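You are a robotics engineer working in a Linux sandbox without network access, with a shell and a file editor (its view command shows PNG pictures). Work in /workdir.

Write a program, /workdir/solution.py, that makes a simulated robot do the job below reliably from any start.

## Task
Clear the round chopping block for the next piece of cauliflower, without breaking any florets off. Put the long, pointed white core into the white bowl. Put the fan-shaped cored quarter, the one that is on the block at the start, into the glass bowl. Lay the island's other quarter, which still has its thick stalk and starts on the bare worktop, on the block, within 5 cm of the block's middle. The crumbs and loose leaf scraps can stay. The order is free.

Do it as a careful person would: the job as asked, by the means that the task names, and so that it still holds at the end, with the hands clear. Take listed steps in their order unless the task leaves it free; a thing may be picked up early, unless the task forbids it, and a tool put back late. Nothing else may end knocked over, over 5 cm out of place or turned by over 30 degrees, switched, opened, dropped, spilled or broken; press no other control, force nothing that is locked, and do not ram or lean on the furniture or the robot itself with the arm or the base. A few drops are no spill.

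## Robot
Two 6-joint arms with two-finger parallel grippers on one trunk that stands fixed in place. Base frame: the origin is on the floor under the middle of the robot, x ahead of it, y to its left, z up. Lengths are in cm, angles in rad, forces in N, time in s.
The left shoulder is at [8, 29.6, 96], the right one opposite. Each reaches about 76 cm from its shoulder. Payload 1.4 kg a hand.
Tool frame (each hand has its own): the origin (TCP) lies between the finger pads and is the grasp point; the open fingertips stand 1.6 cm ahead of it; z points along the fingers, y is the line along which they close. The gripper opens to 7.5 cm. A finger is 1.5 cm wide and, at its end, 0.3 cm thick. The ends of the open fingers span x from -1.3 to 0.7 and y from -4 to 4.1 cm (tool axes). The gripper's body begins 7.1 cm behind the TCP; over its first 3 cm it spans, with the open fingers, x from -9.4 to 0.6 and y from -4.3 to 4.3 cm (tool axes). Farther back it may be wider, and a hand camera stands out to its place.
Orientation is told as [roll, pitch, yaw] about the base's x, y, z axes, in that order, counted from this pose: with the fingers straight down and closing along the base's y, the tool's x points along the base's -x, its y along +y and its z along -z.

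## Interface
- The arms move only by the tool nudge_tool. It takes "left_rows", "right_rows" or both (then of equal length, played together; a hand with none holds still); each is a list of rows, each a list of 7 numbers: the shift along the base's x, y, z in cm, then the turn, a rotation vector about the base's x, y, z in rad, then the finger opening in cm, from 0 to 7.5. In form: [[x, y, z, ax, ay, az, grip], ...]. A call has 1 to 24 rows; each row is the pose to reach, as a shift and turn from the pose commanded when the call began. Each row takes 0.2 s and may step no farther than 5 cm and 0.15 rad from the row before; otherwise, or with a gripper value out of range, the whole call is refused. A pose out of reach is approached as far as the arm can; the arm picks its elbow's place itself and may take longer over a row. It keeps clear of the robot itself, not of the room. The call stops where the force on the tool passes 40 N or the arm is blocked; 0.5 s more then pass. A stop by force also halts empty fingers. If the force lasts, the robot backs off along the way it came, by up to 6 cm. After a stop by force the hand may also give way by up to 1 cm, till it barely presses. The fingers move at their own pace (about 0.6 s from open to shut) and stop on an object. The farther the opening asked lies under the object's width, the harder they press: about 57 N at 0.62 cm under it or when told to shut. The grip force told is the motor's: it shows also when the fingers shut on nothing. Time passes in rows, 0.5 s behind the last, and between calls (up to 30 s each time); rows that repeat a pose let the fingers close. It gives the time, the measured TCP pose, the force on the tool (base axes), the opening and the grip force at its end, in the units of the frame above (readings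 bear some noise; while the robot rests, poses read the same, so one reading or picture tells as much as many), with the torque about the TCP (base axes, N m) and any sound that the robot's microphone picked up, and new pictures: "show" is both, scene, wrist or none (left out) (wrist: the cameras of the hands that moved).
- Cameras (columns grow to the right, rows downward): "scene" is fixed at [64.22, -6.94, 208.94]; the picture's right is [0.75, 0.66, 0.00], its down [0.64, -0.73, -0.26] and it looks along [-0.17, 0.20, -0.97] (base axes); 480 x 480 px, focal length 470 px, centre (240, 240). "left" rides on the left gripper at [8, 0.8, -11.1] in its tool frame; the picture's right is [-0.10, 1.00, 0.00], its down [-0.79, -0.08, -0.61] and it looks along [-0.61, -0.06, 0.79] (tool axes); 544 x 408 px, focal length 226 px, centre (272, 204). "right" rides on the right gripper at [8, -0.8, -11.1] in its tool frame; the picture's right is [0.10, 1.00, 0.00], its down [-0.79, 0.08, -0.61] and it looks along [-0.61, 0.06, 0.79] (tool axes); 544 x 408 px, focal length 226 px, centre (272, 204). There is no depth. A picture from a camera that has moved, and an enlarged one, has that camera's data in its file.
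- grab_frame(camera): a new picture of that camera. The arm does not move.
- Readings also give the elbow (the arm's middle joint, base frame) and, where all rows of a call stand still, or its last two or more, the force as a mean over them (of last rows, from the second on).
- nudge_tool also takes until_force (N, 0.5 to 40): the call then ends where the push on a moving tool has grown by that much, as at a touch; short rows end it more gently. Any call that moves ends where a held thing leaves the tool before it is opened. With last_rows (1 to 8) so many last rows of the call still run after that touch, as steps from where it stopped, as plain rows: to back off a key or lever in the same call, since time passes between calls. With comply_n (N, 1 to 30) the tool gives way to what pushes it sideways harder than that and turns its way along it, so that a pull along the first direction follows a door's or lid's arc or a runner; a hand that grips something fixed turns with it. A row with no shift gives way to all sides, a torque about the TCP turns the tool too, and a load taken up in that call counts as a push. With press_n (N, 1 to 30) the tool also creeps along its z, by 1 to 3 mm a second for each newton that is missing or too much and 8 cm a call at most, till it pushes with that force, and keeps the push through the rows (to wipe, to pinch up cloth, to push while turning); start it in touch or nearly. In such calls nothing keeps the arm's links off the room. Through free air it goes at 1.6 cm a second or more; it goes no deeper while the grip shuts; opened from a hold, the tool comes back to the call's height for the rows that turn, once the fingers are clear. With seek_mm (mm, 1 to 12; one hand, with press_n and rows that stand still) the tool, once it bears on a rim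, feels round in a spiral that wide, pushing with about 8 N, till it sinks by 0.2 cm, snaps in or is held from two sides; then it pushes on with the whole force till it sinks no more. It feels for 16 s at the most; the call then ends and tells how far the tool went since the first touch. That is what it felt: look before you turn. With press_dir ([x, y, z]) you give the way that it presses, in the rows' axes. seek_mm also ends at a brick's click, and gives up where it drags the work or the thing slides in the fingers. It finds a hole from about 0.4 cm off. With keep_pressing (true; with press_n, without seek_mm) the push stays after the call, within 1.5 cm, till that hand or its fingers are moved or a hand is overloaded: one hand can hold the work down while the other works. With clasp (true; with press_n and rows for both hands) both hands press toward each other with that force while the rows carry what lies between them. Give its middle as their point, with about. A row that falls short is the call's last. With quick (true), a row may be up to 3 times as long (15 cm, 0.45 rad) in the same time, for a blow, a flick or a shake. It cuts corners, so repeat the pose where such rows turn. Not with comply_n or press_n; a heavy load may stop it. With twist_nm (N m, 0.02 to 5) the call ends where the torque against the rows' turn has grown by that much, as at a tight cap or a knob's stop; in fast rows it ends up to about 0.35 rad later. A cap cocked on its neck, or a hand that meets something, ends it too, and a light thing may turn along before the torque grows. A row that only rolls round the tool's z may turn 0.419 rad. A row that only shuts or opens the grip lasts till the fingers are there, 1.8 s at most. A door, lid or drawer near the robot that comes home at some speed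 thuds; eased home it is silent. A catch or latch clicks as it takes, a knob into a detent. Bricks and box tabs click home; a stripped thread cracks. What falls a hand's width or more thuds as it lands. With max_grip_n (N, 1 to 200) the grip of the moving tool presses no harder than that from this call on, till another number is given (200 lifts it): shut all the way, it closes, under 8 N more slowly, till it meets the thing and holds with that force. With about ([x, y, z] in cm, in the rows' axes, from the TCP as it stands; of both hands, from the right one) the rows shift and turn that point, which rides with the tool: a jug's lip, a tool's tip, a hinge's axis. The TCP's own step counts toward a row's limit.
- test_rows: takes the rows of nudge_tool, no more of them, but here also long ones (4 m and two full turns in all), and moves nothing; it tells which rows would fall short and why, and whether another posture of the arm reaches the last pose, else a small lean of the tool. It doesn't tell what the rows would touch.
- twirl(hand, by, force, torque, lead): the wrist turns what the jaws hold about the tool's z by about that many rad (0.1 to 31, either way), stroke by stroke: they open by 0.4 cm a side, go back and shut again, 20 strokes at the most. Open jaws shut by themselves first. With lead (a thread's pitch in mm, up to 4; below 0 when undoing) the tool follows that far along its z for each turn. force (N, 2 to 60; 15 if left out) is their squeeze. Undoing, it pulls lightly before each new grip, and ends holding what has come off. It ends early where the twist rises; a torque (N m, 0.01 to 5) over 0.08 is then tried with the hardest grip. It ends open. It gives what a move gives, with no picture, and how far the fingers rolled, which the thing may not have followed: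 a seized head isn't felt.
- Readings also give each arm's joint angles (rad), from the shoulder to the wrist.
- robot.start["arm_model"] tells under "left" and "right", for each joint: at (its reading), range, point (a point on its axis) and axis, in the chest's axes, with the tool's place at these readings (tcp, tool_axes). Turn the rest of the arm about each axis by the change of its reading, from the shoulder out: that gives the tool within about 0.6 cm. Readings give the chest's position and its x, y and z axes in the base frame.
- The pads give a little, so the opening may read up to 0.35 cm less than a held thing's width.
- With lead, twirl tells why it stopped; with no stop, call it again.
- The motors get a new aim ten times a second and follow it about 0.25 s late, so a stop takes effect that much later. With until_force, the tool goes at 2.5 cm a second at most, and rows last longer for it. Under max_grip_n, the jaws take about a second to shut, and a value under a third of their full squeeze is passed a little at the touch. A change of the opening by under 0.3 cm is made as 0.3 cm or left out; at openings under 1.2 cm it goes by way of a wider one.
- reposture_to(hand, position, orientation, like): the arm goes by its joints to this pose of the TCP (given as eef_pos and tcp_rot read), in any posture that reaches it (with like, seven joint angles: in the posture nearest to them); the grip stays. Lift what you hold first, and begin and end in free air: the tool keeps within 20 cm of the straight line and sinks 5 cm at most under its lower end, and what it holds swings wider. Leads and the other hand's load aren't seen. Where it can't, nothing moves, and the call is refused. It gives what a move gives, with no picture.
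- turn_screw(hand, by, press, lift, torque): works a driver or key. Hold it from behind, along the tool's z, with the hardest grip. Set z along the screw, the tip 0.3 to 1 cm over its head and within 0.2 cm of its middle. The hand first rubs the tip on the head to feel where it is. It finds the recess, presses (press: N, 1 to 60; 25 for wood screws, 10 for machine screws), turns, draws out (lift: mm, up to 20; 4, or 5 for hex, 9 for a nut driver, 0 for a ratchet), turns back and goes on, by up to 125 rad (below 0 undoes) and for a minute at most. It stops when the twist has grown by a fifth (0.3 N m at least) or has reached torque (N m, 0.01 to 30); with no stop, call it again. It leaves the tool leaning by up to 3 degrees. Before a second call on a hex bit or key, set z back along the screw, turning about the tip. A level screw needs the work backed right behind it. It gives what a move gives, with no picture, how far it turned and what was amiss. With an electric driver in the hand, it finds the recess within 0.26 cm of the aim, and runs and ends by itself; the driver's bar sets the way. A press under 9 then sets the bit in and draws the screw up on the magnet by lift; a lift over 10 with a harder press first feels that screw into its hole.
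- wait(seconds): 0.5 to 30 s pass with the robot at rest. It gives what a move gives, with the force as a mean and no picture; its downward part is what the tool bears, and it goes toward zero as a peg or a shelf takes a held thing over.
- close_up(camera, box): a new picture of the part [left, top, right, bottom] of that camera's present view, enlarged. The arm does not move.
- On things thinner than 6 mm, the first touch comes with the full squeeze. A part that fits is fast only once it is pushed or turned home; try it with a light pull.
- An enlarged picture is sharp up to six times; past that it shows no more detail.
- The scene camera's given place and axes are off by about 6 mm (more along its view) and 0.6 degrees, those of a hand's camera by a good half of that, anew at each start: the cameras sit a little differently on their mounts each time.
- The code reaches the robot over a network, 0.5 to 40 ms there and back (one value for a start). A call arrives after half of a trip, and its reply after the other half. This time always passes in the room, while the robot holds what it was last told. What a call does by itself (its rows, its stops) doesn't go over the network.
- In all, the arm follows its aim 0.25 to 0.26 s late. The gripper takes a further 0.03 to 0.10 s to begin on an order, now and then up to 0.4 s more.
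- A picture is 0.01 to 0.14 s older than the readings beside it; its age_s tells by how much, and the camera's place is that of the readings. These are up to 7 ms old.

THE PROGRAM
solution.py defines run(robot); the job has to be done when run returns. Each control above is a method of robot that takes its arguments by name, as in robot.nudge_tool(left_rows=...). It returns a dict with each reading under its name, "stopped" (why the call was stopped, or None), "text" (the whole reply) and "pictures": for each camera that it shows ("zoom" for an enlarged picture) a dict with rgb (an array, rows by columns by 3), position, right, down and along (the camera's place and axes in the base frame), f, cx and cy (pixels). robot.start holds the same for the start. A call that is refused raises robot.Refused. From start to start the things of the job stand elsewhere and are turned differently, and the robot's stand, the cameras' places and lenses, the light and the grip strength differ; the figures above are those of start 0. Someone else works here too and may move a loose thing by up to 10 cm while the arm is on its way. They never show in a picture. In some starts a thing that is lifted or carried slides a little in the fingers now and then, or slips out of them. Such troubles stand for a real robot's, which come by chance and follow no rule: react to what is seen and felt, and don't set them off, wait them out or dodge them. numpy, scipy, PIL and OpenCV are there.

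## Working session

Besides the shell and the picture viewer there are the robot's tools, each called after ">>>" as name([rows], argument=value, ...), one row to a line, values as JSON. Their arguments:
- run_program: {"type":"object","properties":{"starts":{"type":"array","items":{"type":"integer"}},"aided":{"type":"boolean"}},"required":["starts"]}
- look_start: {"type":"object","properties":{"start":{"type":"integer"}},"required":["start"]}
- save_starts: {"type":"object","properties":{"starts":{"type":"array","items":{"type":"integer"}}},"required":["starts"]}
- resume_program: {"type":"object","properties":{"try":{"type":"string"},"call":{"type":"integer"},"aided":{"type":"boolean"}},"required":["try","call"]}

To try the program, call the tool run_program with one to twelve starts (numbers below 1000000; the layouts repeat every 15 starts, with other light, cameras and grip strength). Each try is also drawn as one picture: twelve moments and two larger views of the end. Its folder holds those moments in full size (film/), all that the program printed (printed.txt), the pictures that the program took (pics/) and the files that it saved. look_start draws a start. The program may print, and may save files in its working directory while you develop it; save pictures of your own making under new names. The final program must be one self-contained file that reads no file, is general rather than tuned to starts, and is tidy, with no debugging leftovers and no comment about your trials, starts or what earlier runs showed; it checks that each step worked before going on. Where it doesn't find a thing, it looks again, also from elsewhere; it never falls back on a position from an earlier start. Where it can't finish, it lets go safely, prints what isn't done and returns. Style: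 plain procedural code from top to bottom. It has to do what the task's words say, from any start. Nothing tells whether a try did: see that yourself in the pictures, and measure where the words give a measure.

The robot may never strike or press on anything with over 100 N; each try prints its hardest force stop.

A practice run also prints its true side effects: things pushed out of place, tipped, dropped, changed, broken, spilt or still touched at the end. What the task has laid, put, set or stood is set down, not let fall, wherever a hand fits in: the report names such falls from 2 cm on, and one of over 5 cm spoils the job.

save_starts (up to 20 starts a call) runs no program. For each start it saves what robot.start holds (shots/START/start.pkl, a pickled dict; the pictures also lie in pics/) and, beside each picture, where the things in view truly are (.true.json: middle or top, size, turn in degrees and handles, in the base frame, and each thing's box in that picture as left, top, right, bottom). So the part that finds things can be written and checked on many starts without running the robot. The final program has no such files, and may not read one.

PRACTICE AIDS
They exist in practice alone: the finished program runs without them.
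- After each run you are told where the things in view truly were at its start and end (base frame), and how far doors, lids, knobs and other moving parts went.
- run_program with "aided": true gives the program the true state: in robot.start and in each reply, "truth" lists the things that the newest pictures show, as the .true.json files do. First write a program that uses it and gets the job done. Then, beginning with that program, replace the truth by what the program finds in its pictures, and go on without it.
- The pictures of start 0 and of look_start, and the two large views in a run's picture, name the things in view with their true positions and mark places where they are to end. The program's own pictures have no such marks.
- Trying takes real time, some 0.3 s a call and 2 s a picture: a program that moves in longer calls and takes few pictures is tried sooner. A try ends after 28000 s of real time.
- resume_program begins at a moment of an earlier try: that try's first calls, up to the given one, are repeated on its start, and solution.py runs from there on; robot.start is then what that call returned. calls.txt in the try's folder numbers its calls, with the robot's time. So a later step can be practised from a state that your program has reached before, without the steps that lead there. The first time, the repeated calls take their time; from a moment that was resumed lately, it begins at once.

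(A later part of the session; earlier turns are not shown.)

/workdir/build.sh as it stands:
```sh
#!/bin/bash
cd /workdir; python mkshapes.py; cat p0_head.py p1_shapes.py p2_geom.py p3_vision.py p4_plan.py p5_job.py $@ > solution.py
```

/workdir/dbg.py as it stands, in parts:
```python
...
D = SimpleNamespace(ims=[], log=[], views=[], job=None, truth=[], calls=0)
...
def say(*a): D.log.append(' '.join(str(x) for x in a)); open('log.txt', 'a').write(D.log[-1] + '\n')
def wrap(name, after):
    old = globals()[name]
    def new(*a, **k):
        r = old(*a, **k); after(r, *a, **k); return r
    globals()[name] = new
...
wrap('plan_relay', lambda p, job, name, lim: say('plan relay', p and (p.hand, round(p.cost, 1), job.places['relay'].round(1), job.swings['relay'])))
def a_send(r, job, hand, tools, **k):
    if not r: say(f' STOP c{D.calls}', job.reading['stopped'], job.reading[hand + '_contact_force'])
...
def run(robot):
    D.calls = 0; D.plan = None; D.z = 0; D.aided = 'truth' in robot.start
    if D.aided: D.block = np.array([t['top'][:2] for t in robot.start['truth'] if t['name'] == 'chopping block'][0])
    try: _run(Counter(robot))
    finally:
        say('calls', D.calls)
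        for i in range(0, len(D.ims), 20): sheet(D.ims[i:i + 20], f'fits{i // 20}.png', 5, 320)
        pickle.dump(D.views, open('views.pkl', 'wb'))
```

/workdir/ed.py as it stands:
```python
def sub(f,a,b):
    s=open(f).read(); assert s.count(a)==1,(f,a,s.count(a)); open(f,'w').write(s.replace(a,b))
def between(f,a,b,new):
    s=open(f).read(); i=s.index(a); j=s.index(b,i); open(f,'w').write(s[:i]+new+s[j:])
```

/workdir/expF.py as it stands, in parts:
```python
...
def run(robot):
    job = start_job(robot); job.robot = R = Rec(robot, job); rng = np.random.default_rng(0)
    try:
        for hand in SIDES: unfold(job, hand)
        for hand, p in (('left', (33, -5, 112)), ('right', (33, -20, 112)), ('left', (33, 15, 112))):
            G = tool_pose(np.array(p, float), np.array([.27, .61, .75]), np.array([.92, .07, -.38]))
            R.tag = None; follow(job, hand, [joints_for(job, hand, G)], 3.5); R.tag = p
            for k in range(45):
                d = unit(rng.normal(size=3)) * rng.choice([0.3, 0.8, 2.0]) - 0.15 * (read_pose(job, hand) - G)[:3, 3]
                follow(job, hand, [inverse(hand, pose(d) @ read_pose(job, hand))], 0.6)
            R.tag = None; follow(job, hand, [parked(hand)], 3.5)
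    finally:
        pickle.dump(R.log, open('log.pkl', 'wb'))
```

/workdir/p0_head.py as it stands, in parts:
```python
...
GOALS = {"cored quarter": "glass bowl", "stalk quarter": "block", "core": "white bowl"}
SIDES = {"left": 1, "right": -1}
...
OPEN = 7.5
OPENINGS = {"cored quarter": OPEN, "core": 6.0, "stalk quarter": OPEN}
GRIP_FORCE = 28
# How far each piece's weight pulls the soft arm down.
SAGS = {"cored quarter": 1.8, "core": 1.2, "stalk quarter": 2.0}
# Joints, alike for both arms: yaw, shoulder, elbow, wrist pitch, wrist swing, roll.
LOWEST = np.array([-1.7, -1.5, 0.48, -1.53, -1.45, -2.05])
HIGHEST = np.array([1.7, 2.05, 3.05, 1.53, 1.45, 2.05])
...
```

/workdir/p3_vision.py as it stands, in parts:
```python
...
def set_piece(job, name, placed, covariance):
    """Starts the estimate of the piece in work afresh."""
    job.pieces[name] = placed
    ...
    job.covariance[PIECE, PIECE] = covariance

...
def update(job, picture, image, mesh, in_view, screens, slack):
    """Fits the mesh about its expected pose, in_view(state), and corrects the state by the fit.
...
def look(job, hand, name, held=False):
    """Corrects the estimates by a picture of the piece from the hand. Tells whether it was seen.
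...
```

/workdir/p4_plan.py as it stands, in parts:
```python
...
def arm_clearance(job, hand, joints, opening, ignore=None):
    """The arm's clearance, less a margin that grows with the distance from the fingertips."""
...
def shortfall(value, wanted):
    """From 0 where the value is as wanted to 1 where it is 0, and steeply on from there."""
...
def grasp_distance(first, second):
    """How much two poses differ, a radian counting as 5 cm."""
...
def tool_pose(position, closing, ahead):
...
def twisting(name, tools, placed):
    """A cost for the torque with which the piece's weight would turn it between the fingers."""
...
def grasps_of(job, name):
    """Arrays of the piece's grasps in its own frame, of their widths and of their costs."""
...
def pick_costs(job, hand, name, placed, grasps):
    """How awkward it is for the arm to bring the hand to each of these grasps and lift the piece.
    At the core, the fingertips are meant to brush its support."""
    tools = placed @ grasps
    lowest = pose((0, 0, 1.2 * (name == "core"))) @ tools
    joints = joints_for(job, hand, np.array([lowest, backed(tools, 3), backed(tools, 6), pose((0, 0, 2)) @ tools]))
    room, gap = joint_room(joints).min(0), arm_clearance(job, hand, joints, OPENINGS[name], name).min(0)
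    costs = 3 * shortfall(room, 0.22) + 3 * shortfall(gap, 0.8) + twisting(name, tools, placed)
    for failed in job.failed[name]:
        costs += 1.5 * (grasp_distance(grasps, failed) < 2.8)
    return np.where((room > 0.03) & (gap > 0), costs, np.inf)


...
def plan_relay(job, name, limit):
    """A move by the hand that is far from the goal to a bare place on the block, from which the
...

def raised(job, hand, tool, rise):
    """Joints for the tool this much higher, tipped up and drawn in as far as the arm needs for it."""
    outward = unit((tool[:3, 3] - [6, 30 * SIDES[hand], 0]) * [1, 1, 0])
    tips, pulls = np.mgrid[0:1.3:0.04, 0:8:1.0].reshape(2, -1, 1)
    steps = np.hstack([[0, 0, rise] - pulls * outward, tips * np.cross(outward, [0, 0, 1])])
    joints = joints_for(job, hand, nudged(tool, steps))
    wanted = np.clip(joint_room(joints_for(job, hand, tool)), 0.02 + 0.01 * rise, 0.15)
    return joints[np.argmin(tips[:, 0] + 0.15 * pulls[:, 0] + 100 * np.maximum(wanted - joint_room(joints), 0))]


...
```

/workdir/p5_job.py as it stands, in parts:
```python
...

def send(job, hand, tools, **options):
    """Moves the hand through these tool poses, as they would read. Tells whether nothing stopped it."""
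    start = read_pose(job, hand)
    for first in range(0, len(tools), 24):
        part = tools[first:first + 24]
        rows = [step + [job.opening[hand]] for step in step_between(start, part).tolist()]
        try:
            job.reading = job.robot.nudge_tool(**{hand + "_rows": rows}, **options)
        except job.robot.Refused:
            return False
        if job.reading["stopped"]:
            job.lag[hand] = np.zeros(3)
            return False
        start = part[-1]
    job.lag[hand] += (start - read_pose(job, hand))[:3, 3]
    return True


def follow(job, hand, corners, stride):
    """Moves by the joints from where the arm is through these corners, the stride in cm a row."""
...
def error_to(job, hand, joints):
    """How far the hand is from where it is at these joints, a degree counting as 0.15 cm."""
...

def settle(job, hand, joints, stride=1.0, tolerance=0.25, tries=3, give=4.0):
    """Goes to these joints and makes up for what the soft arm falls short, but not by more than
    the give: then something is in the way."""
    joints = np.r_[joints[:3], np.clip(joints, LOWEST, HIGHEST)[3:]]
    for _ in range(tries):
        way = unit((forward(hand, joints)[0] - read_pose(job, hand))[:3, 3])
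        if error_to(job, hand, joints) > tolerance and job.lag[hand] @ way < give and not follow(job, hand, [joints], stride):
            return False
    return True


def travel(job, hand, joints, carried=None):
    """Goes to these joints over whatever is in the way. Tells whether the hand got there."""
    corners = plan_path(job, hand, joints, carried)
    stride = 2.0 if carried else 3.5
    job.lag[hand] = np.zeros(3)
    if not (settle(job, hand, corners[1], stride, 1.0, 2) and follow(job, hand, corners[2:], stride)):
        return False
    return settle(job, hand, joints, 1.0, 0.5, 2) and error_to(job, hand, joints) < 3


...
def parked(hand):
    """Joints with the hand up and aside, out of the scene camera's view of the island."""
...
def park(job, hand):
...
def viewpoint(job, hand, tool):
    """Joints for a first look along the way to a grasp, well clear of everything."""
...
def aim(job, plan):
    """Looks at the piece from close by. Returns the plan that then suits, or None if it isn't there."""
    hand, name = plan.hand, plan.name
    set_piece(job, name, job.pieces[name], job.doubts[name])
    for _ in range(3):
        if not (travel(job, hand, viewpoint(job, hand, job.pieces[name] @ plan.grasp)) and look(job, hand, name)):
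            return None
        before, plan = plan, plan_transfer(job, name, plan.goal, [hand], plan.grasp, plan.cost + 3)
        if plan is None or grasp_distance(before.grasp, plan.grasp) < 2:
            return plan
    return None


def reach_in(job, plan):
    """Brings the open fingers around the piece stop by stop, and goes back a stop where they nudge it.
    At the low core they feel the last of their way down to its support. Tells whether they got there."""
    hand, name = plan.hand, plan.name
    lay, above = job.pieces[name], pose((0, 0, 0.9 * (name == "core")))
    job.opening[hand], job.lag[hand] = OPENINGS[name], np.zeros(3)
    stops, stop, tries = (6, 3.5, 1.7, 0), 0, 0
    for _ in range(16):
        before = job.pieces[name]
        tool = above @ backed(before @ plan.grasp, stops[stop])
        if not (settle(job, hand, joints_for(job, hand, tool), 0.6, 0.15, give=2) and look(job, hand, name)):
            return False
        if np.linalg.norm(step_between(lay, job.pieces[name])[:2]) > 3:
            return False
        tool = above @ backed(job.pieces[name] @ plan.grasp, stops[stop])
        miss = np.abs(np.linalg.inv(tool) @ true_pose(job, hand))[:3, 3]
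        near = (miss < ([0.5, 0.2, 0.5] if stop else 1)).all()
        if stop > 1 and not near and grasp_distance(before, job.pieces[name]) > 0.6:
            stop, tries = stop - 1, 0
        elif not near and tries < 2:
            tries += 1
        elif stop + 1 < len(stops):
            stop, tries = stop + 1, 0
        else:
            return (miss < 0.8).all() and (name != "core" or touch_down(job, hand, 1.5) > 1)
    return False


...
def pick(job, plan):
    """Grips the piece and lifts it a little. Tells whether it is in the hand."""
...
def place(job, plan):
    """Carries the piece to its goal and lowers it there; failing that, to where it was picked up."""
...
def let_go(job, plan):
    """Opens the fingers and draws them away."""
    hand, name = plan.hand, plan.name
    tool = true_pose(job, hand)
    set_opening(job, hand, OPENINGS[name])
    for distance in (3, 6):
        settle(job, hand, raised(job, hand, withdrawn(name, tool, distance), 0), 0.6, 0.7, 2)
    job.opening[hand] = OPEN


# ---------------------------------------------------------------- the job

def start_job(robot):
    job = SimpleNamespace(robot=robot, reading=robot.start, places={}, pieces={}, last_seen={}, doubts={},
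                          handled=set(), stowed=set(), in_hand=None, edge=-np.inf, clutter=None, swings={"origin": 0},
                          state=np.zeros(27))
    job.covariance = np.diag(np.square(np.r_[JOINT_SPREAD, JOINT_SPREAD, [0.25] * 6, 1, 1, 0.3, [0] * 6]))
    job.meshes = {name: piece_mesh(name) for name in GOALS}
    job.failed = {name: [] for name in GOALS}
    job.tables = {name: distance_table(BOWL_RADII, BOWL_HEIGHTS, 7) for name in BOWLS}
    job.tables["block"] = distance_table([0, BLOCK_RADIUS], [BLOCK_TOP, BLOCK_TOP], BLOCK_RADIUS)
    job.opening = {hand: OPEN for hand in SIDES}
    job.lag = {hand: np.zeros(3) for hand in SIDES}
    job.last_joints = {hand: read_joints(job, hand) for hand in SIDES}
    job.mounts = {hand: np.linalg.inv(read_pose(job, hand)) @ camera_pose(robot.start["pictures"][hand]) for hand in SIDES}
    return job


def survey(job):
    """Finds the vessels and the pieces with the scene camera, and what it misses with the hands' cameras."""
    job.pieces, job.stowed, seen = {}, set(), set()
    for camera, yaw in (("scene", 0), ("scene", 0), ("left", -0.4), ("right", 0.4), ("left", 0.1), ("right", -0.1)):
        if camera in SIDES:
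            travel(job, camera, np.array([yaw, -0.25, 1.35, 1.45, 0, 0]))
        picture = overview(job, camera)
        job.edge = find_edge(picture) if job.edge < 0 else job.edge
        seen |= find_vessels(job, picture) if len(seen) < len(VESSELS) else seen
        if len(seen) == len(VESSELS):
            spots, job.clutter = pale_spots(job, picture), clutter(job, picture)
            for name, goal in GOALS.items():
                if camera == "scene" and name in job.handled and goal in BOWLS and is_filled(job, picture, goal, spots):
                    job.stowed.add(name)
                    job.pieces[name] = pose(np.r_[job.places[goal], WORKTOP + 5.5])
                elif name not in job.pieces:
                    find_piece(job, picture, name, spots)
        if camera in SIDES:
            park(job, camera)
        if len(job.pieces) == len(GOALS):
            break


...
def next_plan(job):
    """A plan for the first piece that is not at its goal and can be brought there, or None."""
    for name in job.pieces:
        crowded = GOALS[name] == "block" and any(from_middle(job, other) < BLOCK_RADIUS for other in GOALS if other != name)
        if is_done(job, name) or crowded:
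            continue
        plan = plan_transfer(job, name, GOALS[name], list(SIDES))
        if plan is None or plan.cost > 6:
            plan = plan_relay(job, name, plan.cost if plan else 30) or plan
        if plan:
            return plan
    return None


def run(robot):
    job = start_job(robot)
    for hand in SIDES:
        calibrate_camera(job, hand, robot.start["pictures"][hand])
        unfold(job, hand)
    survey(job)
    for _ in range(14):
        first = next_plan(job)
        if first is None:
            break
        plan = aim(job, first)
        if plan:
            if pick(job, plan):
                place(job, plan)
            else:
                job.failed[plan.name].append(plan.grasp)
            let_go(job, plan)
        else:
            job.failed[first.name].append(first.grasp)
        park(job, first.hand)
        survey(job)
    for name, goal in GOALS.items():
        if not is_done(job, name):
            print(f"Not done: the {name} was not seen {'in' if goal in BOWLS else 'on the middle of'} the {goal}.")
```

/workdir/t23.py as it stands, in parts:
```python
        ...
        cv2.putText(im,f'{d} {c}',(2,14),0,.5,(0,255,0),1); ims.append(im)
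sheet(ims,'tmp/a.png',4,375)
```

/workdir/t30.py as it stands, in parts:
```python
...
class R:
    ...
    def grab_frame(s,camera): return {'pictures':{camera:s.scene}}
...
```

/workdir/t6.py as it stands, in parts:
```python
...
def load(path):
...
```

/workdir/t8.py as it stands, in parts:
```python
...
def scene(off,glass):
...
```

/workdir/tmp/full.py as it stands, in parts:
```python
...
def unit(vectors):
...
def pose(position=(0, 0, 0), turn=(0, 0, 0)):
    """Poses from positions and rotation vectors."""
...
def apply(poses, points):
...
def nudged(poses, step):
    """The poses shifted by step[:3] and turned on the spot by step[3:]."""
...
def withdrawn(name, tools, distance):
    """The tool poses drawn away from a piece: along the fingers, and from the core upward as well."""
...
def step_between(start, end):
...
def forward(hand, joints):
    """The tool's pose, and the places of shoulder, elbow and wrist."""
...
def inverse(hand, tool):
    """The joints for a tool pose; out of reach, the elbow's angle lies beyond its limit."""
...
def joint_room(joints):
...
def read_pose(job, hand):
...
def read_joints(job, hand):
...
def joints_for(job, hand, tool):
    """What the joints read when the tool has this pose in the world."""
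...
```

>>> run_program(starts=[134,45], aided=true)

```text
start 134: the program ran to its end; ended at 165 s after 145 calls; force stops 0; side effects: none; picture: runs/027_start134/film.png
truly, at the start (base frame, cm): cauliflower core middle [56.2, 14.8, 102.0], turned 90.0 degrees; white bowl middle [70.0, -22.0, 95.9], turned 90.0 degrees; cored cauliflower quarter middle [55.4, -3.2, 105.4], turned 90.0 degrees; glass bowl middle [45.0, -33.2, 96.1], turned 158.0 degrees; cauliflower quarter middle [40.0, -11.1, 98.4], turned -90.0 degrees; chopping block top [60.0, 10.0, 99.2], turned 90.0 degrees; cauliflower floret middle [37.8, -14.0, 96.5], turned -90.0 degrees; cauliflower leaf middle [42.7, -14.8, 96.7], turned -90.0 degrees; cauliflower floret middle [37.2, -12.6, 94.4], turned -90.0 degrees; cauliflower floret middle [42.6, -13.6, 96.4], turned -90.0 degrees; cauliflower floret middle [42.8, -12.4, 94.2], turned -90.0 degrees; cauliflower floret middle [37.3, -9.0, 94.0], turned -90.0 degrees; east island top drawer middle [55.2, 35.0, 76.2], slid to 0.0 (shut 0.0, open 42.0); cauliflower floret middle [42.3, -8.6, 93.9], turned -90.0 degrees; sheet pan middle [66.4, 42.8, 92.6], turned 72.0 degrees
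truly, at the end (base frame, cm): cauliflower core middle [56.2, 14.8, 102.0], turned 90.0 degrees; white bowl middle [70.0, -22.0, 95.9], turned 90.0 degrees; cored cauliflower quarter middle [55.4, -3.2, 105.4], turned 90.0 degrees; glass bowl middle [45.0, -33.2, 96.1], turned 158.0 degrees; cauliflower quarter middle [40.0, -11.1, 98.4], turned -90.0 degrees; chopping block top [60.0, 10.0, 99.2], turned 90.0 degrees; cauliflower floret middle [37.8, -14.0, 96.5], turned -90.0 degrees; cauliflower leaf middle [42.7, -14.8, 96.7], turned -90.0 degrees; cauliflower floret middle [42.6, -13.6, 96.4], turned -90.0 degrees; cauliflower floret middle [37.2, -12.6, 94.4], turned -90.0 degrees
truly, parts that move: east island top drawer slides from 0 (shut) to 420 (open) mm: 0 at the start, 0 to 0 on the way, 0 at the end

start 45: the program ran to its end; ended at 171 s after 145 calls; force stops 0; side effects: none; picture: runs/027_start45/film.png
truly, at the start (base frame, cm): cauliflower core middle [61.2, 49.8, 102.0], turned 90.0 degrees; white bowl middle [75.0, 13.0, 95.9], turned 90.0 degrees; cored cauliflower quarter middle [60.4, 31.8, 105.4], turned 90.0 degrees; glass bowl middle [49.2, -2.5, 96.1], turned 74.0 degrees; cauliflower quarter middle [45.0, 23.9, 98.4], turned -90.0 degrees; chopping block top [65.0, 45.0, 99.2], turned 90.0 degrees; cauliflower floret middle [42.3, 26.0, 94.0], turned -90.0 degrees; cauliflower floret middle [42.2, 22.4, 94.4], turned -90.0 degrees; cauliflower floret middle [42.8, 21.0, 96.5], turned -90.0 degrees; cauliflower floret middle [44.6, 29.4, 95.1], turned -90.0 degrees; cauliflower floret middle [47.3, 26.4, 93.9], turned -90.0 degrees; cauliflower floret middle [47.8, 22.6, 94.2], turned -90.0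 degrees; cauliflower floret middle [47.6, 21.4, 96.4], turned -90.0 degrees; cauliflower leaf middle [47.7, 20.2, 96.7], turned -90.0 degrees; green leaf scrap middle [53.8, 37.9, 99.7], turned 90.0 degrees; small leaf scrap middle [54.2, 42.6, 99.5], turned 90.0 degrees
truly, at the end (base frame, cm): cauliflower core middle [61.2, 49.8, 102.0], turned 90.0 degrees; white bowl middle [75.0, 13.0, 95.9], turned 90.0 degrees; cored cauliflower quarter middle [60.4, 31.8, 105.4], turned 90.0 degrees; glass bowl middle [49.2, -2.5, 96.1], turned 74.0 degrees; cauliflower quarter middle [45.0, 23.9, 98.4], turned -90.0 degrees; chopping block top [65.0, 45.0, 99.2], turned 90.0 degrees; cauliflower floret middle [44.6, 29.4, 95.1], turned -90.0 degrees; cauliflower floret middle [42.3, 26.0, 94.0], turned -90.0 degrees; small leaf scrap middle [54.2, 42.6, 99.5], turned 90.0 degrees; green leaf scrap middle [53.8, 37.9, 99.7], turned 90.0 degrees; cauliflower floret middle [42.2, 22.4, 94.4], turned -90.0 degrees; cauliflower floret middle [42.8, 21.0, 96.5], turned -90.0 degrees; cauliflower floret middle [47.3, 26.4, 93.9], turned -90.0 degrees; cauliflower floret middle [57.5, 33.6, 104.6], turned 90.0 degrees; cauliflower floret middle [47.6, 21.4, 96.4], turned -90.0 degrees; cauliflower floret middle [47.8, 22.6, 94.2], turned -90.0 degrees
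```

```bash
cd /workdir && ./build.sh && cat > t41.py <<'E'
from t6 import *
np.set_printoptions(suppress=True,linewidth=200)
rows=[]
for d in ('027_start134','027_start45'):
    L=pickle.load(open(f'runs/{d}/log.pkl','rb'))
    for tag in dict.fromkeys(l['tag'] for l in L if l['tag']):
        S=[l for l in L if l['tag']==tag]; h=S[0]['hand']
        c=np.array([inverse(h,l['cmd']) for l in S]); m=np.array([read_joints(SimpleNamespace(reading=l['r']),h) for l in S])
        row=[]
        for j in range(6):
            im=np.full((200,260,3),255,np.uint8); e=np.degrees(c[:,j]-m[:,j]); dm=np.r_[0,np.degrees(np.diff(m[:,j]))]; e0=np.median(e)
            im[100,:]=200; im[:,130]=200
            for k in (-2,-1,1,2): im[100+k*40,::4]=180
            for a,b in zip(dm[1:],e[1:]): cv2.circle(im,(int(130+np.clip(a,-3,3)*40),int(100-(b-e0)*40)),2,(255,0,0),-1)
            cv2.putText(im,f'{d[-3:]} {h[0]} j{j} {e0:.1f}',(2,14),0,.45,(0,0,0)); row.append(im)
        rows.append(np.hstack(row))
cv2.imwrite('tmp/a.png',np.vstack(rows))
E
python t41.py
```

```text
(no output)
```

View /workdir/tmp/a.png

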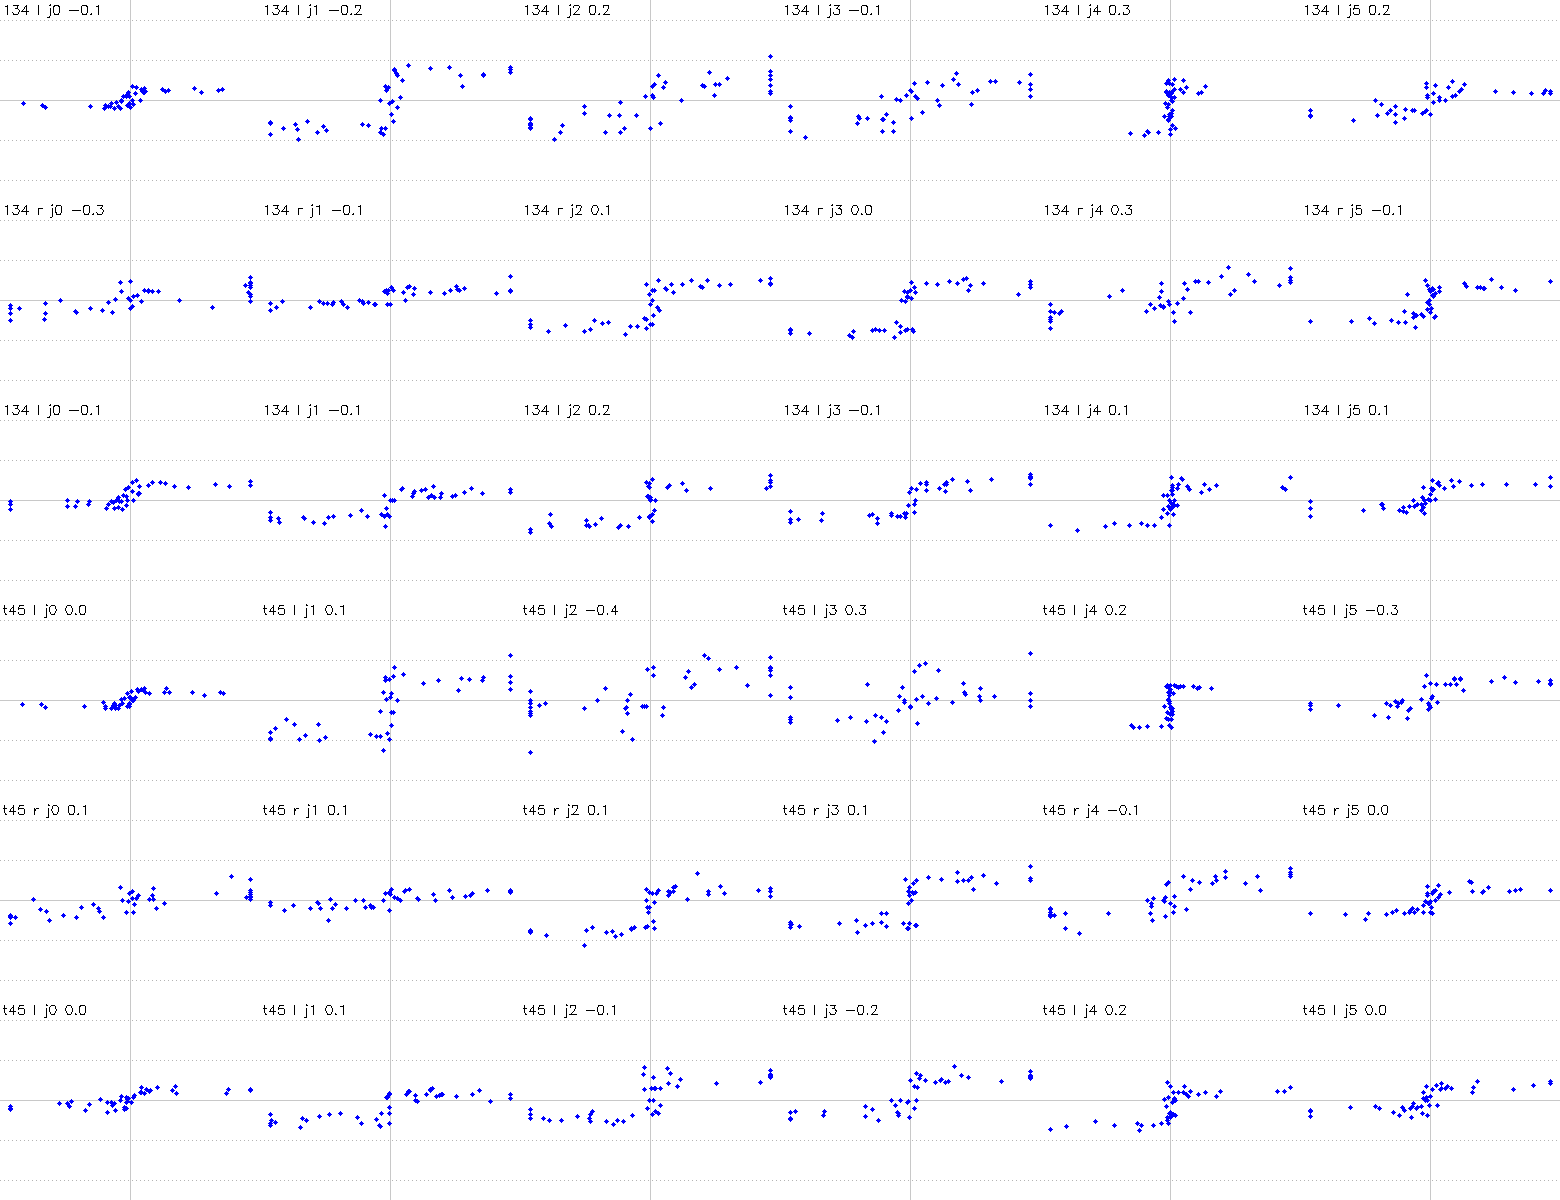

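```bash
cd /workdir && cat > t42.py <<'E'
from t6 import *
import sys
np.set_printoptions(suppress=True,linewidth=200)
for d in sys.argv[1:]:
    L=pickle.load(open(f'runs/{d}/log.pkl','rb'))
    for tag in dict.fromkeys(l['tag'] for l in L if l['tag']):
        S=[l for l in L if l['tag']==tag]; h=S[0]['hand']
        c=np.array([inverse(h,l['cmd']) for l in S]); m=np.array([read_joints(SimpleNamespace(reading=l['r']),h) for l in S])
        e=np.degrees(c-m)[1:]; dm=np.degrees(np.diff(m,axis=0)); F=[(np.median(e[dm[:,j]>.25,j])-np.median(e[dm[:,j]<-.25,j]))/2 for j in range(6)]
        T,ch=forward(h,m.mean(0)); out=np.hypot(ch[:,0]-6,ch[:,1]-30*SIDES[h])
        print(d,h[0],np.round(F,2),'q',m.mean(0).round(2),'out',out.round(),np.hypot(T[0,3]-6,T[1,3]-30*SIDES[h]).round(), 'first-try err',np.round(np.mean([l.get('err',0) for l in S[0::2]]),2),np.round(np.mean([l.get('err',0) for l in S[1::2]]),2))
E
python t42.py 027_start134 027_start45
```

```text
027_start134 l [0.19 0.68 0.48 0.42 0.54 0.25] q [-1.24  0.46  1.05  1.07  1.09 -0.02] out [ 2. 14. 38.] 45.0 first-try err 0.0 0.0
027_start134 r [0.22 0.16 0.52 0.59 0.37 0.42] q [ 0.41 -0.81  2.23  0.56 -0.32  1.09] out [ 2. 17.  6.] 28.0 first-try err 0.0 0.0
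027_start134 l [0.23 0.31 0.52 0.41 0.48 0.28] q [-0.94 -0.4   2.01  0.63  0.89  0.38] out [ 2.  8. 17.] 30.0 first-try err 0.0 0.0
027_start45 l [0.18 0.7  0.42 0.28 0.5  0.3 ] q [-1.24  0.47  1.03  1.08  1.09 -0.02] out [ 2. 14. 38.] 45.0 first-try err 0.0 0.0
027_start45 r [0.25 0.15 0.5  0.55 0.44 0.28] q [ 0.42 -0.81  2.22  0.57 -0.32  1.08] out [ 2. 17.  6.] 28.0 first-try err 0.0 0.0
027_start45 l [0.18 0.32 0.52 0.43 0.41 0.27] q [-0.94 -0.4   2.02  0.62  0.89  0.39] out [ 2.  8. 16.] 30.0 first-try err 0.0 0.0
```

```bash
cd /workdir && cat > e1.py <<'E'
from ed import *
sub('p5_job.py','''def send(job, hand, tools, **options):''','''def friction(hand, joints):
    """How far each joint trails its command when it moves; the shoulder does so more under a long arm."""
    shoulder, _, wrist = forward(hand, joints)[1]
    return np.radians([0.18, 0.07 + 0.0145 * np.linalg.norm((wrist - shoulder)[:2]), 0.43, 0.38, 0.38, 0.25])


def send(job, hand, tools, **options):''')
sub('p5_job.py','''            job.lag[hand] = np.zeros(3)
            return False
        start = part[-1]
    job.lag[hand] += (start - read_pose(job, hand))[:3, 3]
    return True
''','''            job.lag[hand], job.strain[hand] = np.zeros(3), np.zeros(6)
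            return False
        start = part[-1]
    joints = read_joints(job, hand)
    limit = friction(hand, joints)
    job.lag[hand] += (start - read_pose(job, hand))[:3, 3]
    job.strain[hand] = np.clip(job.strain[hand] + inverse(hand, start) - joints, -limit, limit)
    return True
''')
between('p5_job.py','def settle(','def travel(','''def settle(job, hand, joints, stride=1.0, tolerance=0.25, tries=3, give=4.0):
    """Goes to these joints, each first wound up against its friction, and makes up for what the
    soft arm falls short, but not by more than the give: then something is in the way."""
    joints = np.r_[joints[:3], np.clip(joints, LOWEST, HIGHEST)[3:]]
    for _ in range(tries):
        start = read_joints(job, hand)
        way = unit((forward(hand, joints)[0] - read_pose(job, hand))[:3, 3])
        if error_to(job, hand, joints) < tolerance or job.lag[hand] @ way > give:
            break
        lead = np.sign(joints - start) * friction(hand, start) - job.strain[hand]
        lead *= np.minimum(np.abs(joints - start) / 0.003, 1)
        if not follow(job, hand, [start + lead, joints + lead], stride):
            return False
    return True


''')
sub('p5_job.py','''    job.lag = {hand: np.zeros(3) for hand in SIDES}
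''','''    job.lag = {hand: np.zeros(3) for hand in SIDES}
    job.strain = {hand: np.zeros(6) for hand in SIDES}
''')
between('expF.py',"        for hand, p in ((","    finally","""        QG=(np.array([.27, .61, .75]), np.array([.92, .07, -.38])); KG=(np.array([.86, .1, .46]), np.array([.45, .1, -.88]))
        for hand, p, A in (('left', (33, -5, 112), QG), ('right', (33, -20, 112), QG), ('left', (33, 15, 112), QG), ('left', (52, 30, 114), KG), ('right', (52, -20, 112), KG)):
            G = tool_pose(np.array(p, float), *A)
            R.tag = None; follow(job, hand, [joints_for(job, hand, G)], 3.5); R.tag = p; E = [[], []]
            for k in range(32):
                d = unit(rng.normal(size=3)) * rng.choice([0.4, 1.8]) - 0.15 * (read_pose(job, hand) - G)[:3, 3]
                T = pose(d) @ read_pose(job, hand)
                if k % 2: settle(job, hand, inverse(hand, T), 0.6, 0.01, 1, 99)
                else: follow(job, hand, [inverse(hand, T)], 0.6)
                E[k % 2].append(np.linalg.norm((read_pose(job, hand) - T)[:3, 3]))
            open('log.txt', 'a').write(f'{hand} {p} plain {np.mean(E[0]):.2f} {np.max(E[0]):.2f} lead {np.mean(E[1]):.2f} {np.max(E[1]):.2f}\\n')
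            R.tag = None; follow(job, hand, [parked(hand)], 3.5)
""")
E
python e1.py; ./build.sh expF.py
```

```text
(no output)
```

>>> run_program(starts=[134], aided=true)

```text
start 134: the program ran to its end; ended at 231 s after 174 calls; force stops 0; side effects: none; picture: runs/028_start134/film.png
truly, at the start (base frame, cm): cauliflower core middle [56.2, 14.8, 102.0], turned 90.0 degrees; white bowl middle [70.0, -22.0, 95.9], turned 90.0 degrees; cored cauliflower quarter middle [55.4, -3.2, 105.4], turned 90.0 degrees; glass bowl middle [45.0, -33.2, 96.1], turned 158.0 degrees; cauliflower quarter middle [40.0, -11.1, 98.4], turned -90.0 degrees; chopping block top [60.0, 10.0, 99.2], turned 90.0 degrees; cauliflower floret middle [37.8, -14.0, 96.5], turned -90.0 degrees; cauliflower leaf middle [42.7, -14.8, 96.7], turned -90.0 degrees; cauliflower floret middle [37.2, -12.6, 94.4], turned -90.0 degrees; cauliflower floret middle [42.6, -13.6, 96.4], turned -90.0 degrees; cauliflower floret middle [42.8, -12.4, 94.2], turned -90.0 degrees; cauliflower floret middle [37.3, -9.0, 94.0], turned -90.0 degrees; east island top drawer middle [55.2, 35.0, 76.2], slid to 0.0 (shut 0.0, open 42.0); cauliflower floret middle [42.3, -8.6, 93.9], turned -90.0 degrees; sheet pan middle [66.4, 42.8, 92.6], turned 72.0 degrees
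truly, at the end (base frame, cm): cauliflower core middle [56.2, 14.8, 102.0], turned 90.0 degrees; white bowl middle [70.0, -22.0, 95.9], turned 90.0 degrees; cored cauliflower quarter middle [55.4, -3.2, 105.4], turned 90.0 degrees; glass bowl middle [45.0, -33.2, 96.1], turned 158.0 degrees; cauliflower quarter middle [40.0, -11.1, 98.4], turned -90.0 degrees; chopping block top [60.0, 10.0, 99.2], turned 90.0 degrees; cauliflower floret middle [37.8, -14.0, 96.5], turned -90.0 degrees; cauliflower leaf middle [42.7, -14.8, 96.7], turned -90.0 degrees; cauliflower floret middle [42.6, -13.6, 96.4], turned -90.0 degrees; cauliflower floret middle [37.2, -12.6, 94.4], turned -90.0 degrees
truly, parts that move: east island top drawer slides from 0 (shut) to 420 (open) mm: 0 at the start, 0 to 0 on the way, 0 at the end
```

```bash
cd /workdir && ./build.sh; cat runs/028_start134/log.txt; python t42.py 028_start134 | cut -c1-120
```

```text
left (33, -5, 112) plain 0.38 0.86 lead 0.21 0.41
right (33, -20, 112) plain 0.33 0.90 lead 0.22 0.37
left (33, 15, 112) plain 0.38 0.86 lead 0.17 0.29
left (52, 30, 114) plain 0.55 2.69 lead 0.34 2.06
right (52, -20, 112) plain 0.38 0.75 lead 0.63 3.36
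028_start134 l [0.18 0.7  0.39 0.2  0.59 0.15] q [-1.24  0.47  1.08  1.02  1.1  -0.01] out [ 2. 14. 38.] 45.0 first-try 
028_start134 r [0.15 0.14 0.54 0.67 0.28 0.37] q [ 0.4  -0.77  2.22  0.52 -0.31  1.08] out [ 2. 16.  7.] 29.0 first-try 
028_start134 l [0.22 0.39 0.53 0.45 0.53 0.36] q [-1.06 -0.32  1.93  0.76  1.    0.25] out [ 2.  6. 18.] 30.0 first-try 
028_start134 l [ 0.16  0.29 -1.5   1.94  0.42  0.3 ] q [-0.05  0.43  0.74  1.31  0.19  0.8 ] out [ 2. 13. 33.] 46.0 firs
028_start134 r [ 0.3   0.72 -0.02  0.52  0.4   0.33] q [0.09 0.5  0.76 1.38 0.06 1.54] out [ 2. 15. 36.] 48.0 first-try 
```

```bash
cd /workdir && cat > t43.py <<'E'
from t6 import *
np.set_printoptions(suppress=True,linewidth=200)
L=pickle.load(open(f'runs/028_start134/log.pkl','rb'))
for tag,sl in (((52,-20,112),slice(0,32)),):
    S=[l for l in L if l['tag']==tag]; h=S[0]['hand']
    for k,l in list(enumerate(S))[sl]:
        m=read_joints(SimpleNamespace(reading=l['r']),h); print(k,np.round(l['rows'][-1][:3],1),m.round(2),np.degrees(inverse(h,l['cmd'])-m).round(1),l['r']['text'][:60].replace('\n',' ') if 'short' in l['r']['text'] else '')
E
python t43.py
```

```text
0 [0.4 0.  0.1] [0.1  0.51 0.71 1.43 0.06 1.55] [ 0.   0.9 -1.3  0.5  0.1  0.1] 
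1 [ 0.3 -0.  -0.2] [0.1  0.52 0.7  1.44 0.06 1.55] [-0.1  1.1 -1.5  0.4  0.3 -0.2] 
2 [-0.9 -0.9  1.2] [0.08 0.53 0.64 1.48 0.06 1.53] [-0.3  0.2 -1.3  0.9  0.6 -0.5] 
3 [ 0.7 -0.8 -1.6] [0.06 0.5  0.77 1.39 0.08 1.51] [-0.1 -0.6 -0.  -0.3  0.1 -0.3] 
4 [-1.1  1.3  1.2] [0.09 0.49 0.75 1.42 0.07 1.53] [ 0.2 -0.7 -0.5  0.4 -0.4  0.4] 
5 [-1.4 -0.3 -0.7] [0.09 0.37 0.95 1.34 0.07 1.53] [-0.  -0.7  0.1 -0.1 -0.2  0.1] 
6 [ 0.1 -1.6 -0.5] [0.04 0.35 0.99 1.31 0.09 1.49] [-0.2 -0.7  0.3 -0.5  0.3 -0.1] 
7 [1.7 0.6 0.9] [0.05 0.48 0.73 1.44 0.08 1.51] [ 0.2  0.9 -1.1  0.6 -0.4  0.2] 
8 [-0.1  0.1 -1.9] [0.06 0.42 0.93 1.32 0.08 1.51] [ 0.1 -0.1 -0.7  0.2 -0.4  0.1] 
9 [ 0.3  0.6 -0.5] [0.07 0.43 0.91 1.32 0.07 1.53] [ 0.3  1.3 -1.9  0.9 -0.4  0.3] 
10 [ 0.1 -0.  -0.1] [0.07 0.45 0.88 1.34 0.07 1.53] [ 0.1  0.1  0.3 -0.2 -0.2  0.3] 
11 [ 0.   0.6 -0.3] [0.09 0.46 0.87 1.35 0.06 1.54] [ 0.1  0.8 -1.   0.8 -0.3  0.2] 
12 [-0.4  0.1  0.4] [0.09 0.47 0.86 1.36 0.06 1.54] [ 0.2  0.2 -0.8  0.6 -0.4  0.3] 
13 [ 0.5 -0.3 -0.3] [0.09 0.5  0.81 1.39 0.06 1.54] [-0.3  0.6 -0.8  0.5  0.4 -0.5] 
14 [ 0.8 -1.5  0.7] [0.05 0.58 0.62 1.49 0.08 1.51] [-0.4  0.4 -0.  -0.   0.5 -0.6] 
15 [ 0.3 -1.3 -0.5] [0.02 0.58 0.65 1.48 0.09 1.48] [-0.2  0.2  0.6 -0.7  0.5 -0.5] 
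16 [1.1 0.9 0.4] [0.03 0.67 0.5  1.53 0.09 1.49] [ 0.2  5.  -9.5  5.3 -0.   0.1] 
17 [0.2 0.1 0.2] [0.03 0.68 0.48 1.54 0.09 1.49] [  0.2   5.5 -11.2   5.9  -0.2   0.4] 
18 [-0.2 -0.   0.1] [0.03 0.68 0.48 1.54 0.09 1.49] [ 0.2  3.2 -7.2  4.1 -0.2  0.4] 
19 [2.6 1.9 2.7] [0.07 0.74 0.3  1.51 0.08 1.52] [ 0.7  1.8 -4.9  2.3 -0.4  0.5] time: 213.5 left_eef_pos: [22.74, 44.09, 115.56] left_tcp_ro
20 [-2.4  0.   0.2] [0.07 0.5  0.74 1.33 0.07 1.52] [ 0.7  1.1 -3.7  0.9 -0.5  0.8] 
21 [-0.8  0.1  0.2] [0.07 0.48 0.79 1.33 0.07 1.52] [ 0.7 -0.4 -3.2 -0.2 -0.4  0.8] 
22 [-0.3  0.5  0.1] [0.09 0.47 0.8  1.32 0.07 1.53] [ 0.7 -0.2 -2.5 -0.2 -0.5  0.9] 
23 [ 1.5  0.8 -0.1] [0.1  0.57 0.59 1.42 0.06 1.55] [ 0.7  3.4 -6.7  1.9 -0.5  0.4] 
24 [-0.6  1.6  0.5] [0.14 0.57 0.58 1.43 0.04 1.58] [ 0.7  3.4 -7.7  2.8 -0.6  0.5] 
25 [-1.7  0.1 -1.1] [0.15 0.41 0.92 1.28 0.03 1.6 ] [ 0.7  0.3 -3.4 -0.6 -0.6  0.5] 
26 [-0.4 -0.4  0.2] [0.15 0.4  0.93 1.28 0.03 1.6 ] [ 0.4  0.  -2.9 -0.7 -0.3  0.1] 
27 [ 0.3  0.9 -1.6] [0.17 0.38 1.   1.21 0.02 1.61] [ 0.8  0.3 -1.9 -1.1 -0.5  0.6] 
28 [-0.  -0.1  2. ] [0.17 0.41 0.86 1.31 0.02 1.61] [ 0.6  1.7 -3.9  0.5 -0.5  0.4] 
29 [ 0.3 -0.6  0. ] [0.15 0.44 0.81 1.33 0.02 1.6 ] [ 0.2  1.1 -2.5 -0.4  0.2 -0.2] 
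30 [ 0.1 -0.7 -0.1] [0.13 0.44 0.82 1.33 0.04 1.58] [ 0.4  1.  -2.3 -0.6  0.1  0.1] 
31 [-0.4 -0.4 -0.2] [0.13 0.42 0.87 1.3  0.04 1.57] [ 0.3 -0.5 -1.2 -1.4  0.2  0. ] 
```

```bash
cd /workdir && cat > e1.py <<'E'
from ed import *
sub('p4_plan.py','''    costs = 3 * shortfall(room, 0.22) + 3 * shortfall(gap, 0.8) + twisting(name, tools, placed)
''','''    stretch = max(np.linalg.norm(placed[:2, 3] - [6, 30 * SIDES[hand]]) - 40, 0)
    costs = 3 * shortfall(room, 0.22) + 3 * shortfall(gap, 0.8) + twisting(name, tools, placed) + 0.02 * stretch
''')
sub('p4_plan.py','''def raised(job, hand, tool, rise):''','''def plan_push(job, name):
    """For a piece that lies where no hand gets at it: the turn that frees it, and a level line along
    which shut fingers push at one of its ends to turn it so. None if there is none."""
    lay, (grasps, _, own_costs) = job.pieces[name], grasps_of(job, name)
    turns = np.arange(-1.5, 1.6, 0.2)
    turn_costs = [min((own_costs + pick_costs(job, hand, name, turned, grasps)).min() for hand in SIDES)
                  for turned in nudged(lay, np.outer(turns, np.eye(6)[5]))] + 2 * np.abs(turns)
    turn = turns[turn_costs.argmin()]
    heading, pitch, roll = np.mgrid[-1.6:1.7:0.2, 0.4:1.3:0.15, -1.2:1.3:0.4].reshape(3, -1, 1)
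    frames = pose(lay[:3, 3], heading * [0, 0, 1])
    corners = apply(np.linalg.inv(frames) @ lay, job.meshes[name][0])
    lever = -np.sign(turn) * 0.65 * (-np.sign(turn) * corners[..., 1]).max(1)
    front = np.where(np.abs(corners[..., 1] - lever[:, None]) < 1.5, corners[..., 0], 0).min(1)
    tools = frames @ pose(np.c_[front - 0.5, lever, 0.5 + 0 * lever], (np.pi / 2 + pitch) * [0, 1, 0])
    tools = tools @ pose((0, 0, -1.6), roll * [0, 0, 1])
    line = np.array([pose(way * frames[:, :3, 0]) @ tools for way in (-3, 0, PUSH_LENGTH)])
    best = SimpleNamespace(name=None, cost=20)
    for hand in SIDES:
        joints = joints_for(job, hand, line)
        gaps = np.minimum(arm_clearance(job, hand, joints, 0, name).min(0), arm_clearance(job, hand, joints[0], 0))
        costs = turn_costs.min() + 3 * shortfall(joint_room(joints).min(0), 0.3) + 6 * shortfall(gaps, 2) - 0.3 * np.abs(lever)
        index = np.where(gaps > 0.3, costs, np.inf).argmin()
        if gaps[index] > 0.3 and costs[index] < best.cost:
            best = SimpleNamespace(name=name, goal=None, hand=hand, grasp=np.linalg.inv(lay) @ tools[index],
                                   way=frames[index, :3, 0], turn=turn, cost=costs[index])
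    return best if best.name else None


def raised(job, hand, tool, rise):''')
sub('p0_head.py','GRIP_FORCE = 28\n','GRIP_FORCE = 28\nPUSH_LENGTH = 4\n')
sub('p5_job.py','''        if np.linalg.norm(step_between(lay, job.pieces[name])[:2]) > 3:
            return False
''','''        moved = grasp_distance(lay, job.pieces[name])
        if moved > 3 or moved > 0.6 and np.isinf(pick_costs(job, hand, name, job.pieces[name], plan.grasp[None])[0]):
            return False
''')
sub('p5_job.py','''# ---------------------------------------------------------------- the job
''','''def push(job, plan):
    """Pushes with shut fingers, a step at a time, until the piece is seen to have turned enough."""
    hand, name = plan.hand, plan.name
    set_piece(job, name, job.pieces[name], job.doubts[name])
    job.opening[hand] = 0
    if travel(job, hand, viewpoint(job, hand, job.pieces[name] @ plan.grasp)) and look(job, hand, name):
        lay = job.pieces[name]
        line = [joints_for(job, hand, pose(way * plan.way) @ lay @ plan.grasp) for way in [-3, *range(PUSH_LENGTH + 1)]]
        for joints in line:
            if not (settle(job, hand, joints, 0.6, 0.4, 2, give=2) and look(job, hand, name)):
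                break
            if step_between(lay, job.pieces[name])[5] / plan.turn > 1:
                break
        job.last_seen[name] = job.pieces[name]
        settle(job, hand, line[0], 0.6, 0.7, 2)


def transfer(job, first):
    """Carries out a plan to pick a piece up and set it down. A grasp that fails is noted."""
    plan = aim(job, first)
    if plan and pick(job, plan):
        place(job, plan)
    else:
        job.failed[first.name].append((plan or first).grasp)
    if plan:
        let_go(job, plan)


# ---------------------------------------------------------------- the job
''')
sub('p5_job.py','''        settle(job, hand, raised(job, hand, withdrawn(name, tool, distance), 0), 0.6, 0.7, 2)
    job.opening[hand] = OPEN
''','''        settle(job, hand, raised(job, hand, withdrawn(name, tool, distance), 0), 0.6, 0.7, 2)
''')
sub('p5_job.py','''    hand, name = plan.hand, plan.name
    set_piece(job, name, job.pieces[name], job.doubts[name])
    for _ in range(3):''','''    hand, name = plan.hand, plan.name
    set_piece(job, name, job.pieces[name], job.doubts[name])
    job.opening[hand] = OPEN
    for _ in range(3):''')
between('p5_job.py','''        first = next_plan(job)''','''    for name, goal in GOALS.items():
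        if not is_done''','''        plan = next_plan(job)
        if plan is None:
            break
        if plan.goal:
            transfer(job, plan)
        else:
            push(job, plan)
        park(job, plan.hand)
        survey(job)
''')
sub('p5_job.py','''            plan = plan_relay(job, name, plan.cost if plan else 30) or plan
''','''            plan = plan_relay(job, name, plan.cost if plan else 30) or plan or plan_push(job, name)
''')
sub('dbg.py',"def a_send(","""wrap('plan_push', lambda p, job, name: (setattr(D, 'plan', p), say('plan push', p and (p.hand, round(p.cost, 1), round(p.turn, 1), p.way.round(2), (job.pieces[name] @ p.grasp)[:3].T.round(2).tolist()))))
def a_send(""")
sub('dbg.py',"    if D.aided: D.block =","""    if robot.start['time'] > 1:
        robot.start['pictures'] = {h: robot.grab_frame(camera=h)['pictures'][h] for h in SIDES}; robot.start['truth'] = robot.grab_frame(camera='scene').get('truth', [])
        wrap('start_job', lambda job, r: job.handled.update(GOALS))
    if D.aided: D.block =""")
E
python e1.py; ./build.sh; cat > t44.py <<'E'
from t8 import *
np.set_printoptions(suppress=True,linewidth=200)
for glass in ((45,-3.2),(46,1.5)):
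  for off in ((0,-30),(0,0),(5,5),(0,-40),(5,-15)):
    job=scene(off,glass); job.pieces={'stalk quarter':job.pieces['stalk quarter']}; Q=job.pieces['stalk quarter']
    for a in (20,40):
        job.pieces['stalk quarter']=job.last_seen['stalk quarter']=L=nudged(Q,[.02*a*(a>0),0,0,0,0,np.radians(a)]); t=time.time()
        p=plan_push(job,'stalk quarter')
        if p: G=L@p.grasp; q=joints_for(job,p.hand,G); print(off,glass,a,p.hand,f'{p.cost:.1f} {p.turn:.1f}',p.way.round(2),'tip',(apply(p.grasp,np.array([[0,0,1.6]]))[0]).round(1),'z',G[:3,2].round(2),'x',G[:3,0].round(2),f'{joint_room(q):.2f} {time.time()-t:.0f}s')
        else: print(off,glass,a,None)
E
python t44.py
```

```text
(0, -30) (45, -3.2) 20 right -0.6 -0.3 [0.92 0.39 0.  ] tip [-4.2  5.1  0.5] z [ 0.79  0.33 -0.52] x [-0.06 -0.8  -0.59] 0.59 0s
(0, -30) (45, -3.2) 40 right 0.2 -0.7 [0.7  0.72 0.  ] tip [-4.2  4.9  0.5] z [ 0.59  0.61 -0.52] x [ 0.54 -0.79 -0.31] 0.39 0s
(0, 0) (45, -3.2) 20 left -0.6 -0.3 [0.92 0.39 0.  ] tip [-4.2  5.1  0.5] z [ 0.79  0.33 -0.52] x [-0.06 -0.8  -0.59] 0.47 0s
(0, 0) (45, -3.2) 40 left 0.2 -0.7 [0.7  0.72 0.  ] tip [-4.2  4.9  0.5] z [ 0.53  0.55 -0.64] x [-0.45 -0.46 -0.76] 0.46 0s
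(5, 5) (45, -3.2) 20 left -0.6 -0.3 [0.92 0.39 0.  ] tip [-4.2  5.1  0.5] z [ 0.85  0.36 -0.39] x [-0.49  0.8  -0.33] 0.47 0s
(5, 5) (45, -3.2) 40 left 0.2 -0.7 [0.7  0.72 0.  ] tip [-4.2  4.9  0.5] z [ 0.59  0.61 -0.52] x [-0.77  0.24 -0.59] 0.46 0s
(0, -40) (45, -3.2) 20 right -0.6 -0.3 [0.92 0.39 0.  ] tip [-4.2  5.1  0.5] z [ 0.79  0.33 -0.52] x [-0.06 -0.8  -0.59] 0.38 0s
(0, -40) (45, -3.2) 40 right 0.2 -0.7 [0.7  0.72 0.  ] tip [-4.2  4.9  0.5] z [ 0.59  0.61 -0.52] x [ 0.26 -0.76 -0.59] 0.39 0s
(5, -15) (45, -3.2) 20 left -0.5 -0.3 [0.92 0.39 0.  ] tip [-4.2  5.1  0.5] z [ 0.79  0.33 -0.52] x [-0.61  0.52 -0.59] 0.47 0s
(5, -15) (45, -3.2) 40 right 0.3 -0.7 [0.7  0.72 0.  ] tip [-4.2  4.9  0.5] z [ 0.64  0.66 -0.39] x [-0.77  0.55 -0.33] 0.73 0s
(0, -30) (46, 1.5) 20 right -0.2 -0.5 [0.92 0.39 0.  ] tip [-4.2  5.1  0.5] z [ 0.79  0.33 -0.52] x [-0.06 -0.8  -0.59] 0.59 0s
(0, -30) (46, 1.5) 40 right 0.5 -0.9 [0.7  0.72 0.  ] tip [-4.2  4.9  0.5] z [ 0.59  0.61 -0.52] x [ 0.26 -0.76 -0.59] 0.45 0s
(0, 0) (46, 1.5) 20 left -0.2 -0.5 [0.92 0.39 0.  ] tip [-4.2  5.1  0.5] z [ 0.79  0.33 -0.52] x [-0.06 -0.8  -0.59] 0.47 0s
(0, 0) (46, 1.5) 40 left 0.5 -0.9 [0.7  0.72 0.  ] tip [-4.2  4.9  0.5] z [ 0.53  0.55 -0.64] x [-0.45 -0.46 -0.76] 0.46 0s
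(5, 5) (46, 1.5) 20 left -0.2 -0.5 [0.92 0.39 0.  ] tip [-4.2  5.1  0.5] z [ 0.85  0.36 -0.39] x [-0.49  0.8  -0.33] 0.47 0s
(5, 5) (46, 1.5) 40 left 0.5 -0.9 [0.7  0.72 0.  ] tip [-4.2  4.9  0.5] z [ 0.53  0.55 -0.64] x [-0.13 -0.7  -0.7 ] 0.55 0s
(0, -40) (46, 1.5) 20 right -0.2 -0.5 [0.92 0.39 0.  ] tip [-4.2  5.1  0.5] z [ 0.79  0.33 -0.52] x [-0.06 -0.8  -0.59] 0.38 0s
(0, -40) (46, 1.5) 40 right 0.5 -0.9 [0.7  0.72 0.  ] tip [-4.2  4.9  0.5] z [ 0.59  0.61 -0.52] x [ 0.26 -0.76 -0.59] 0.39 0s
(5, -15) (46, 1.5) 20 left -0.1 -0.5 [0.92 0.39 0.  ] tip [-4.2  5.1  0.5] z [ 0.79  0.33 -0.52] x [-0.61  0.52 -0.59] 0.47 0s
(5, -15) (46, 1.5) 40 right 0.6 -0.9 [0.7  0.72 0.  ] tip [-4.2  4.9  0.5] z [ 0.59  0.61 -0.52] x [ 0.26 -0.76 -0.59] 0.80 0s
```

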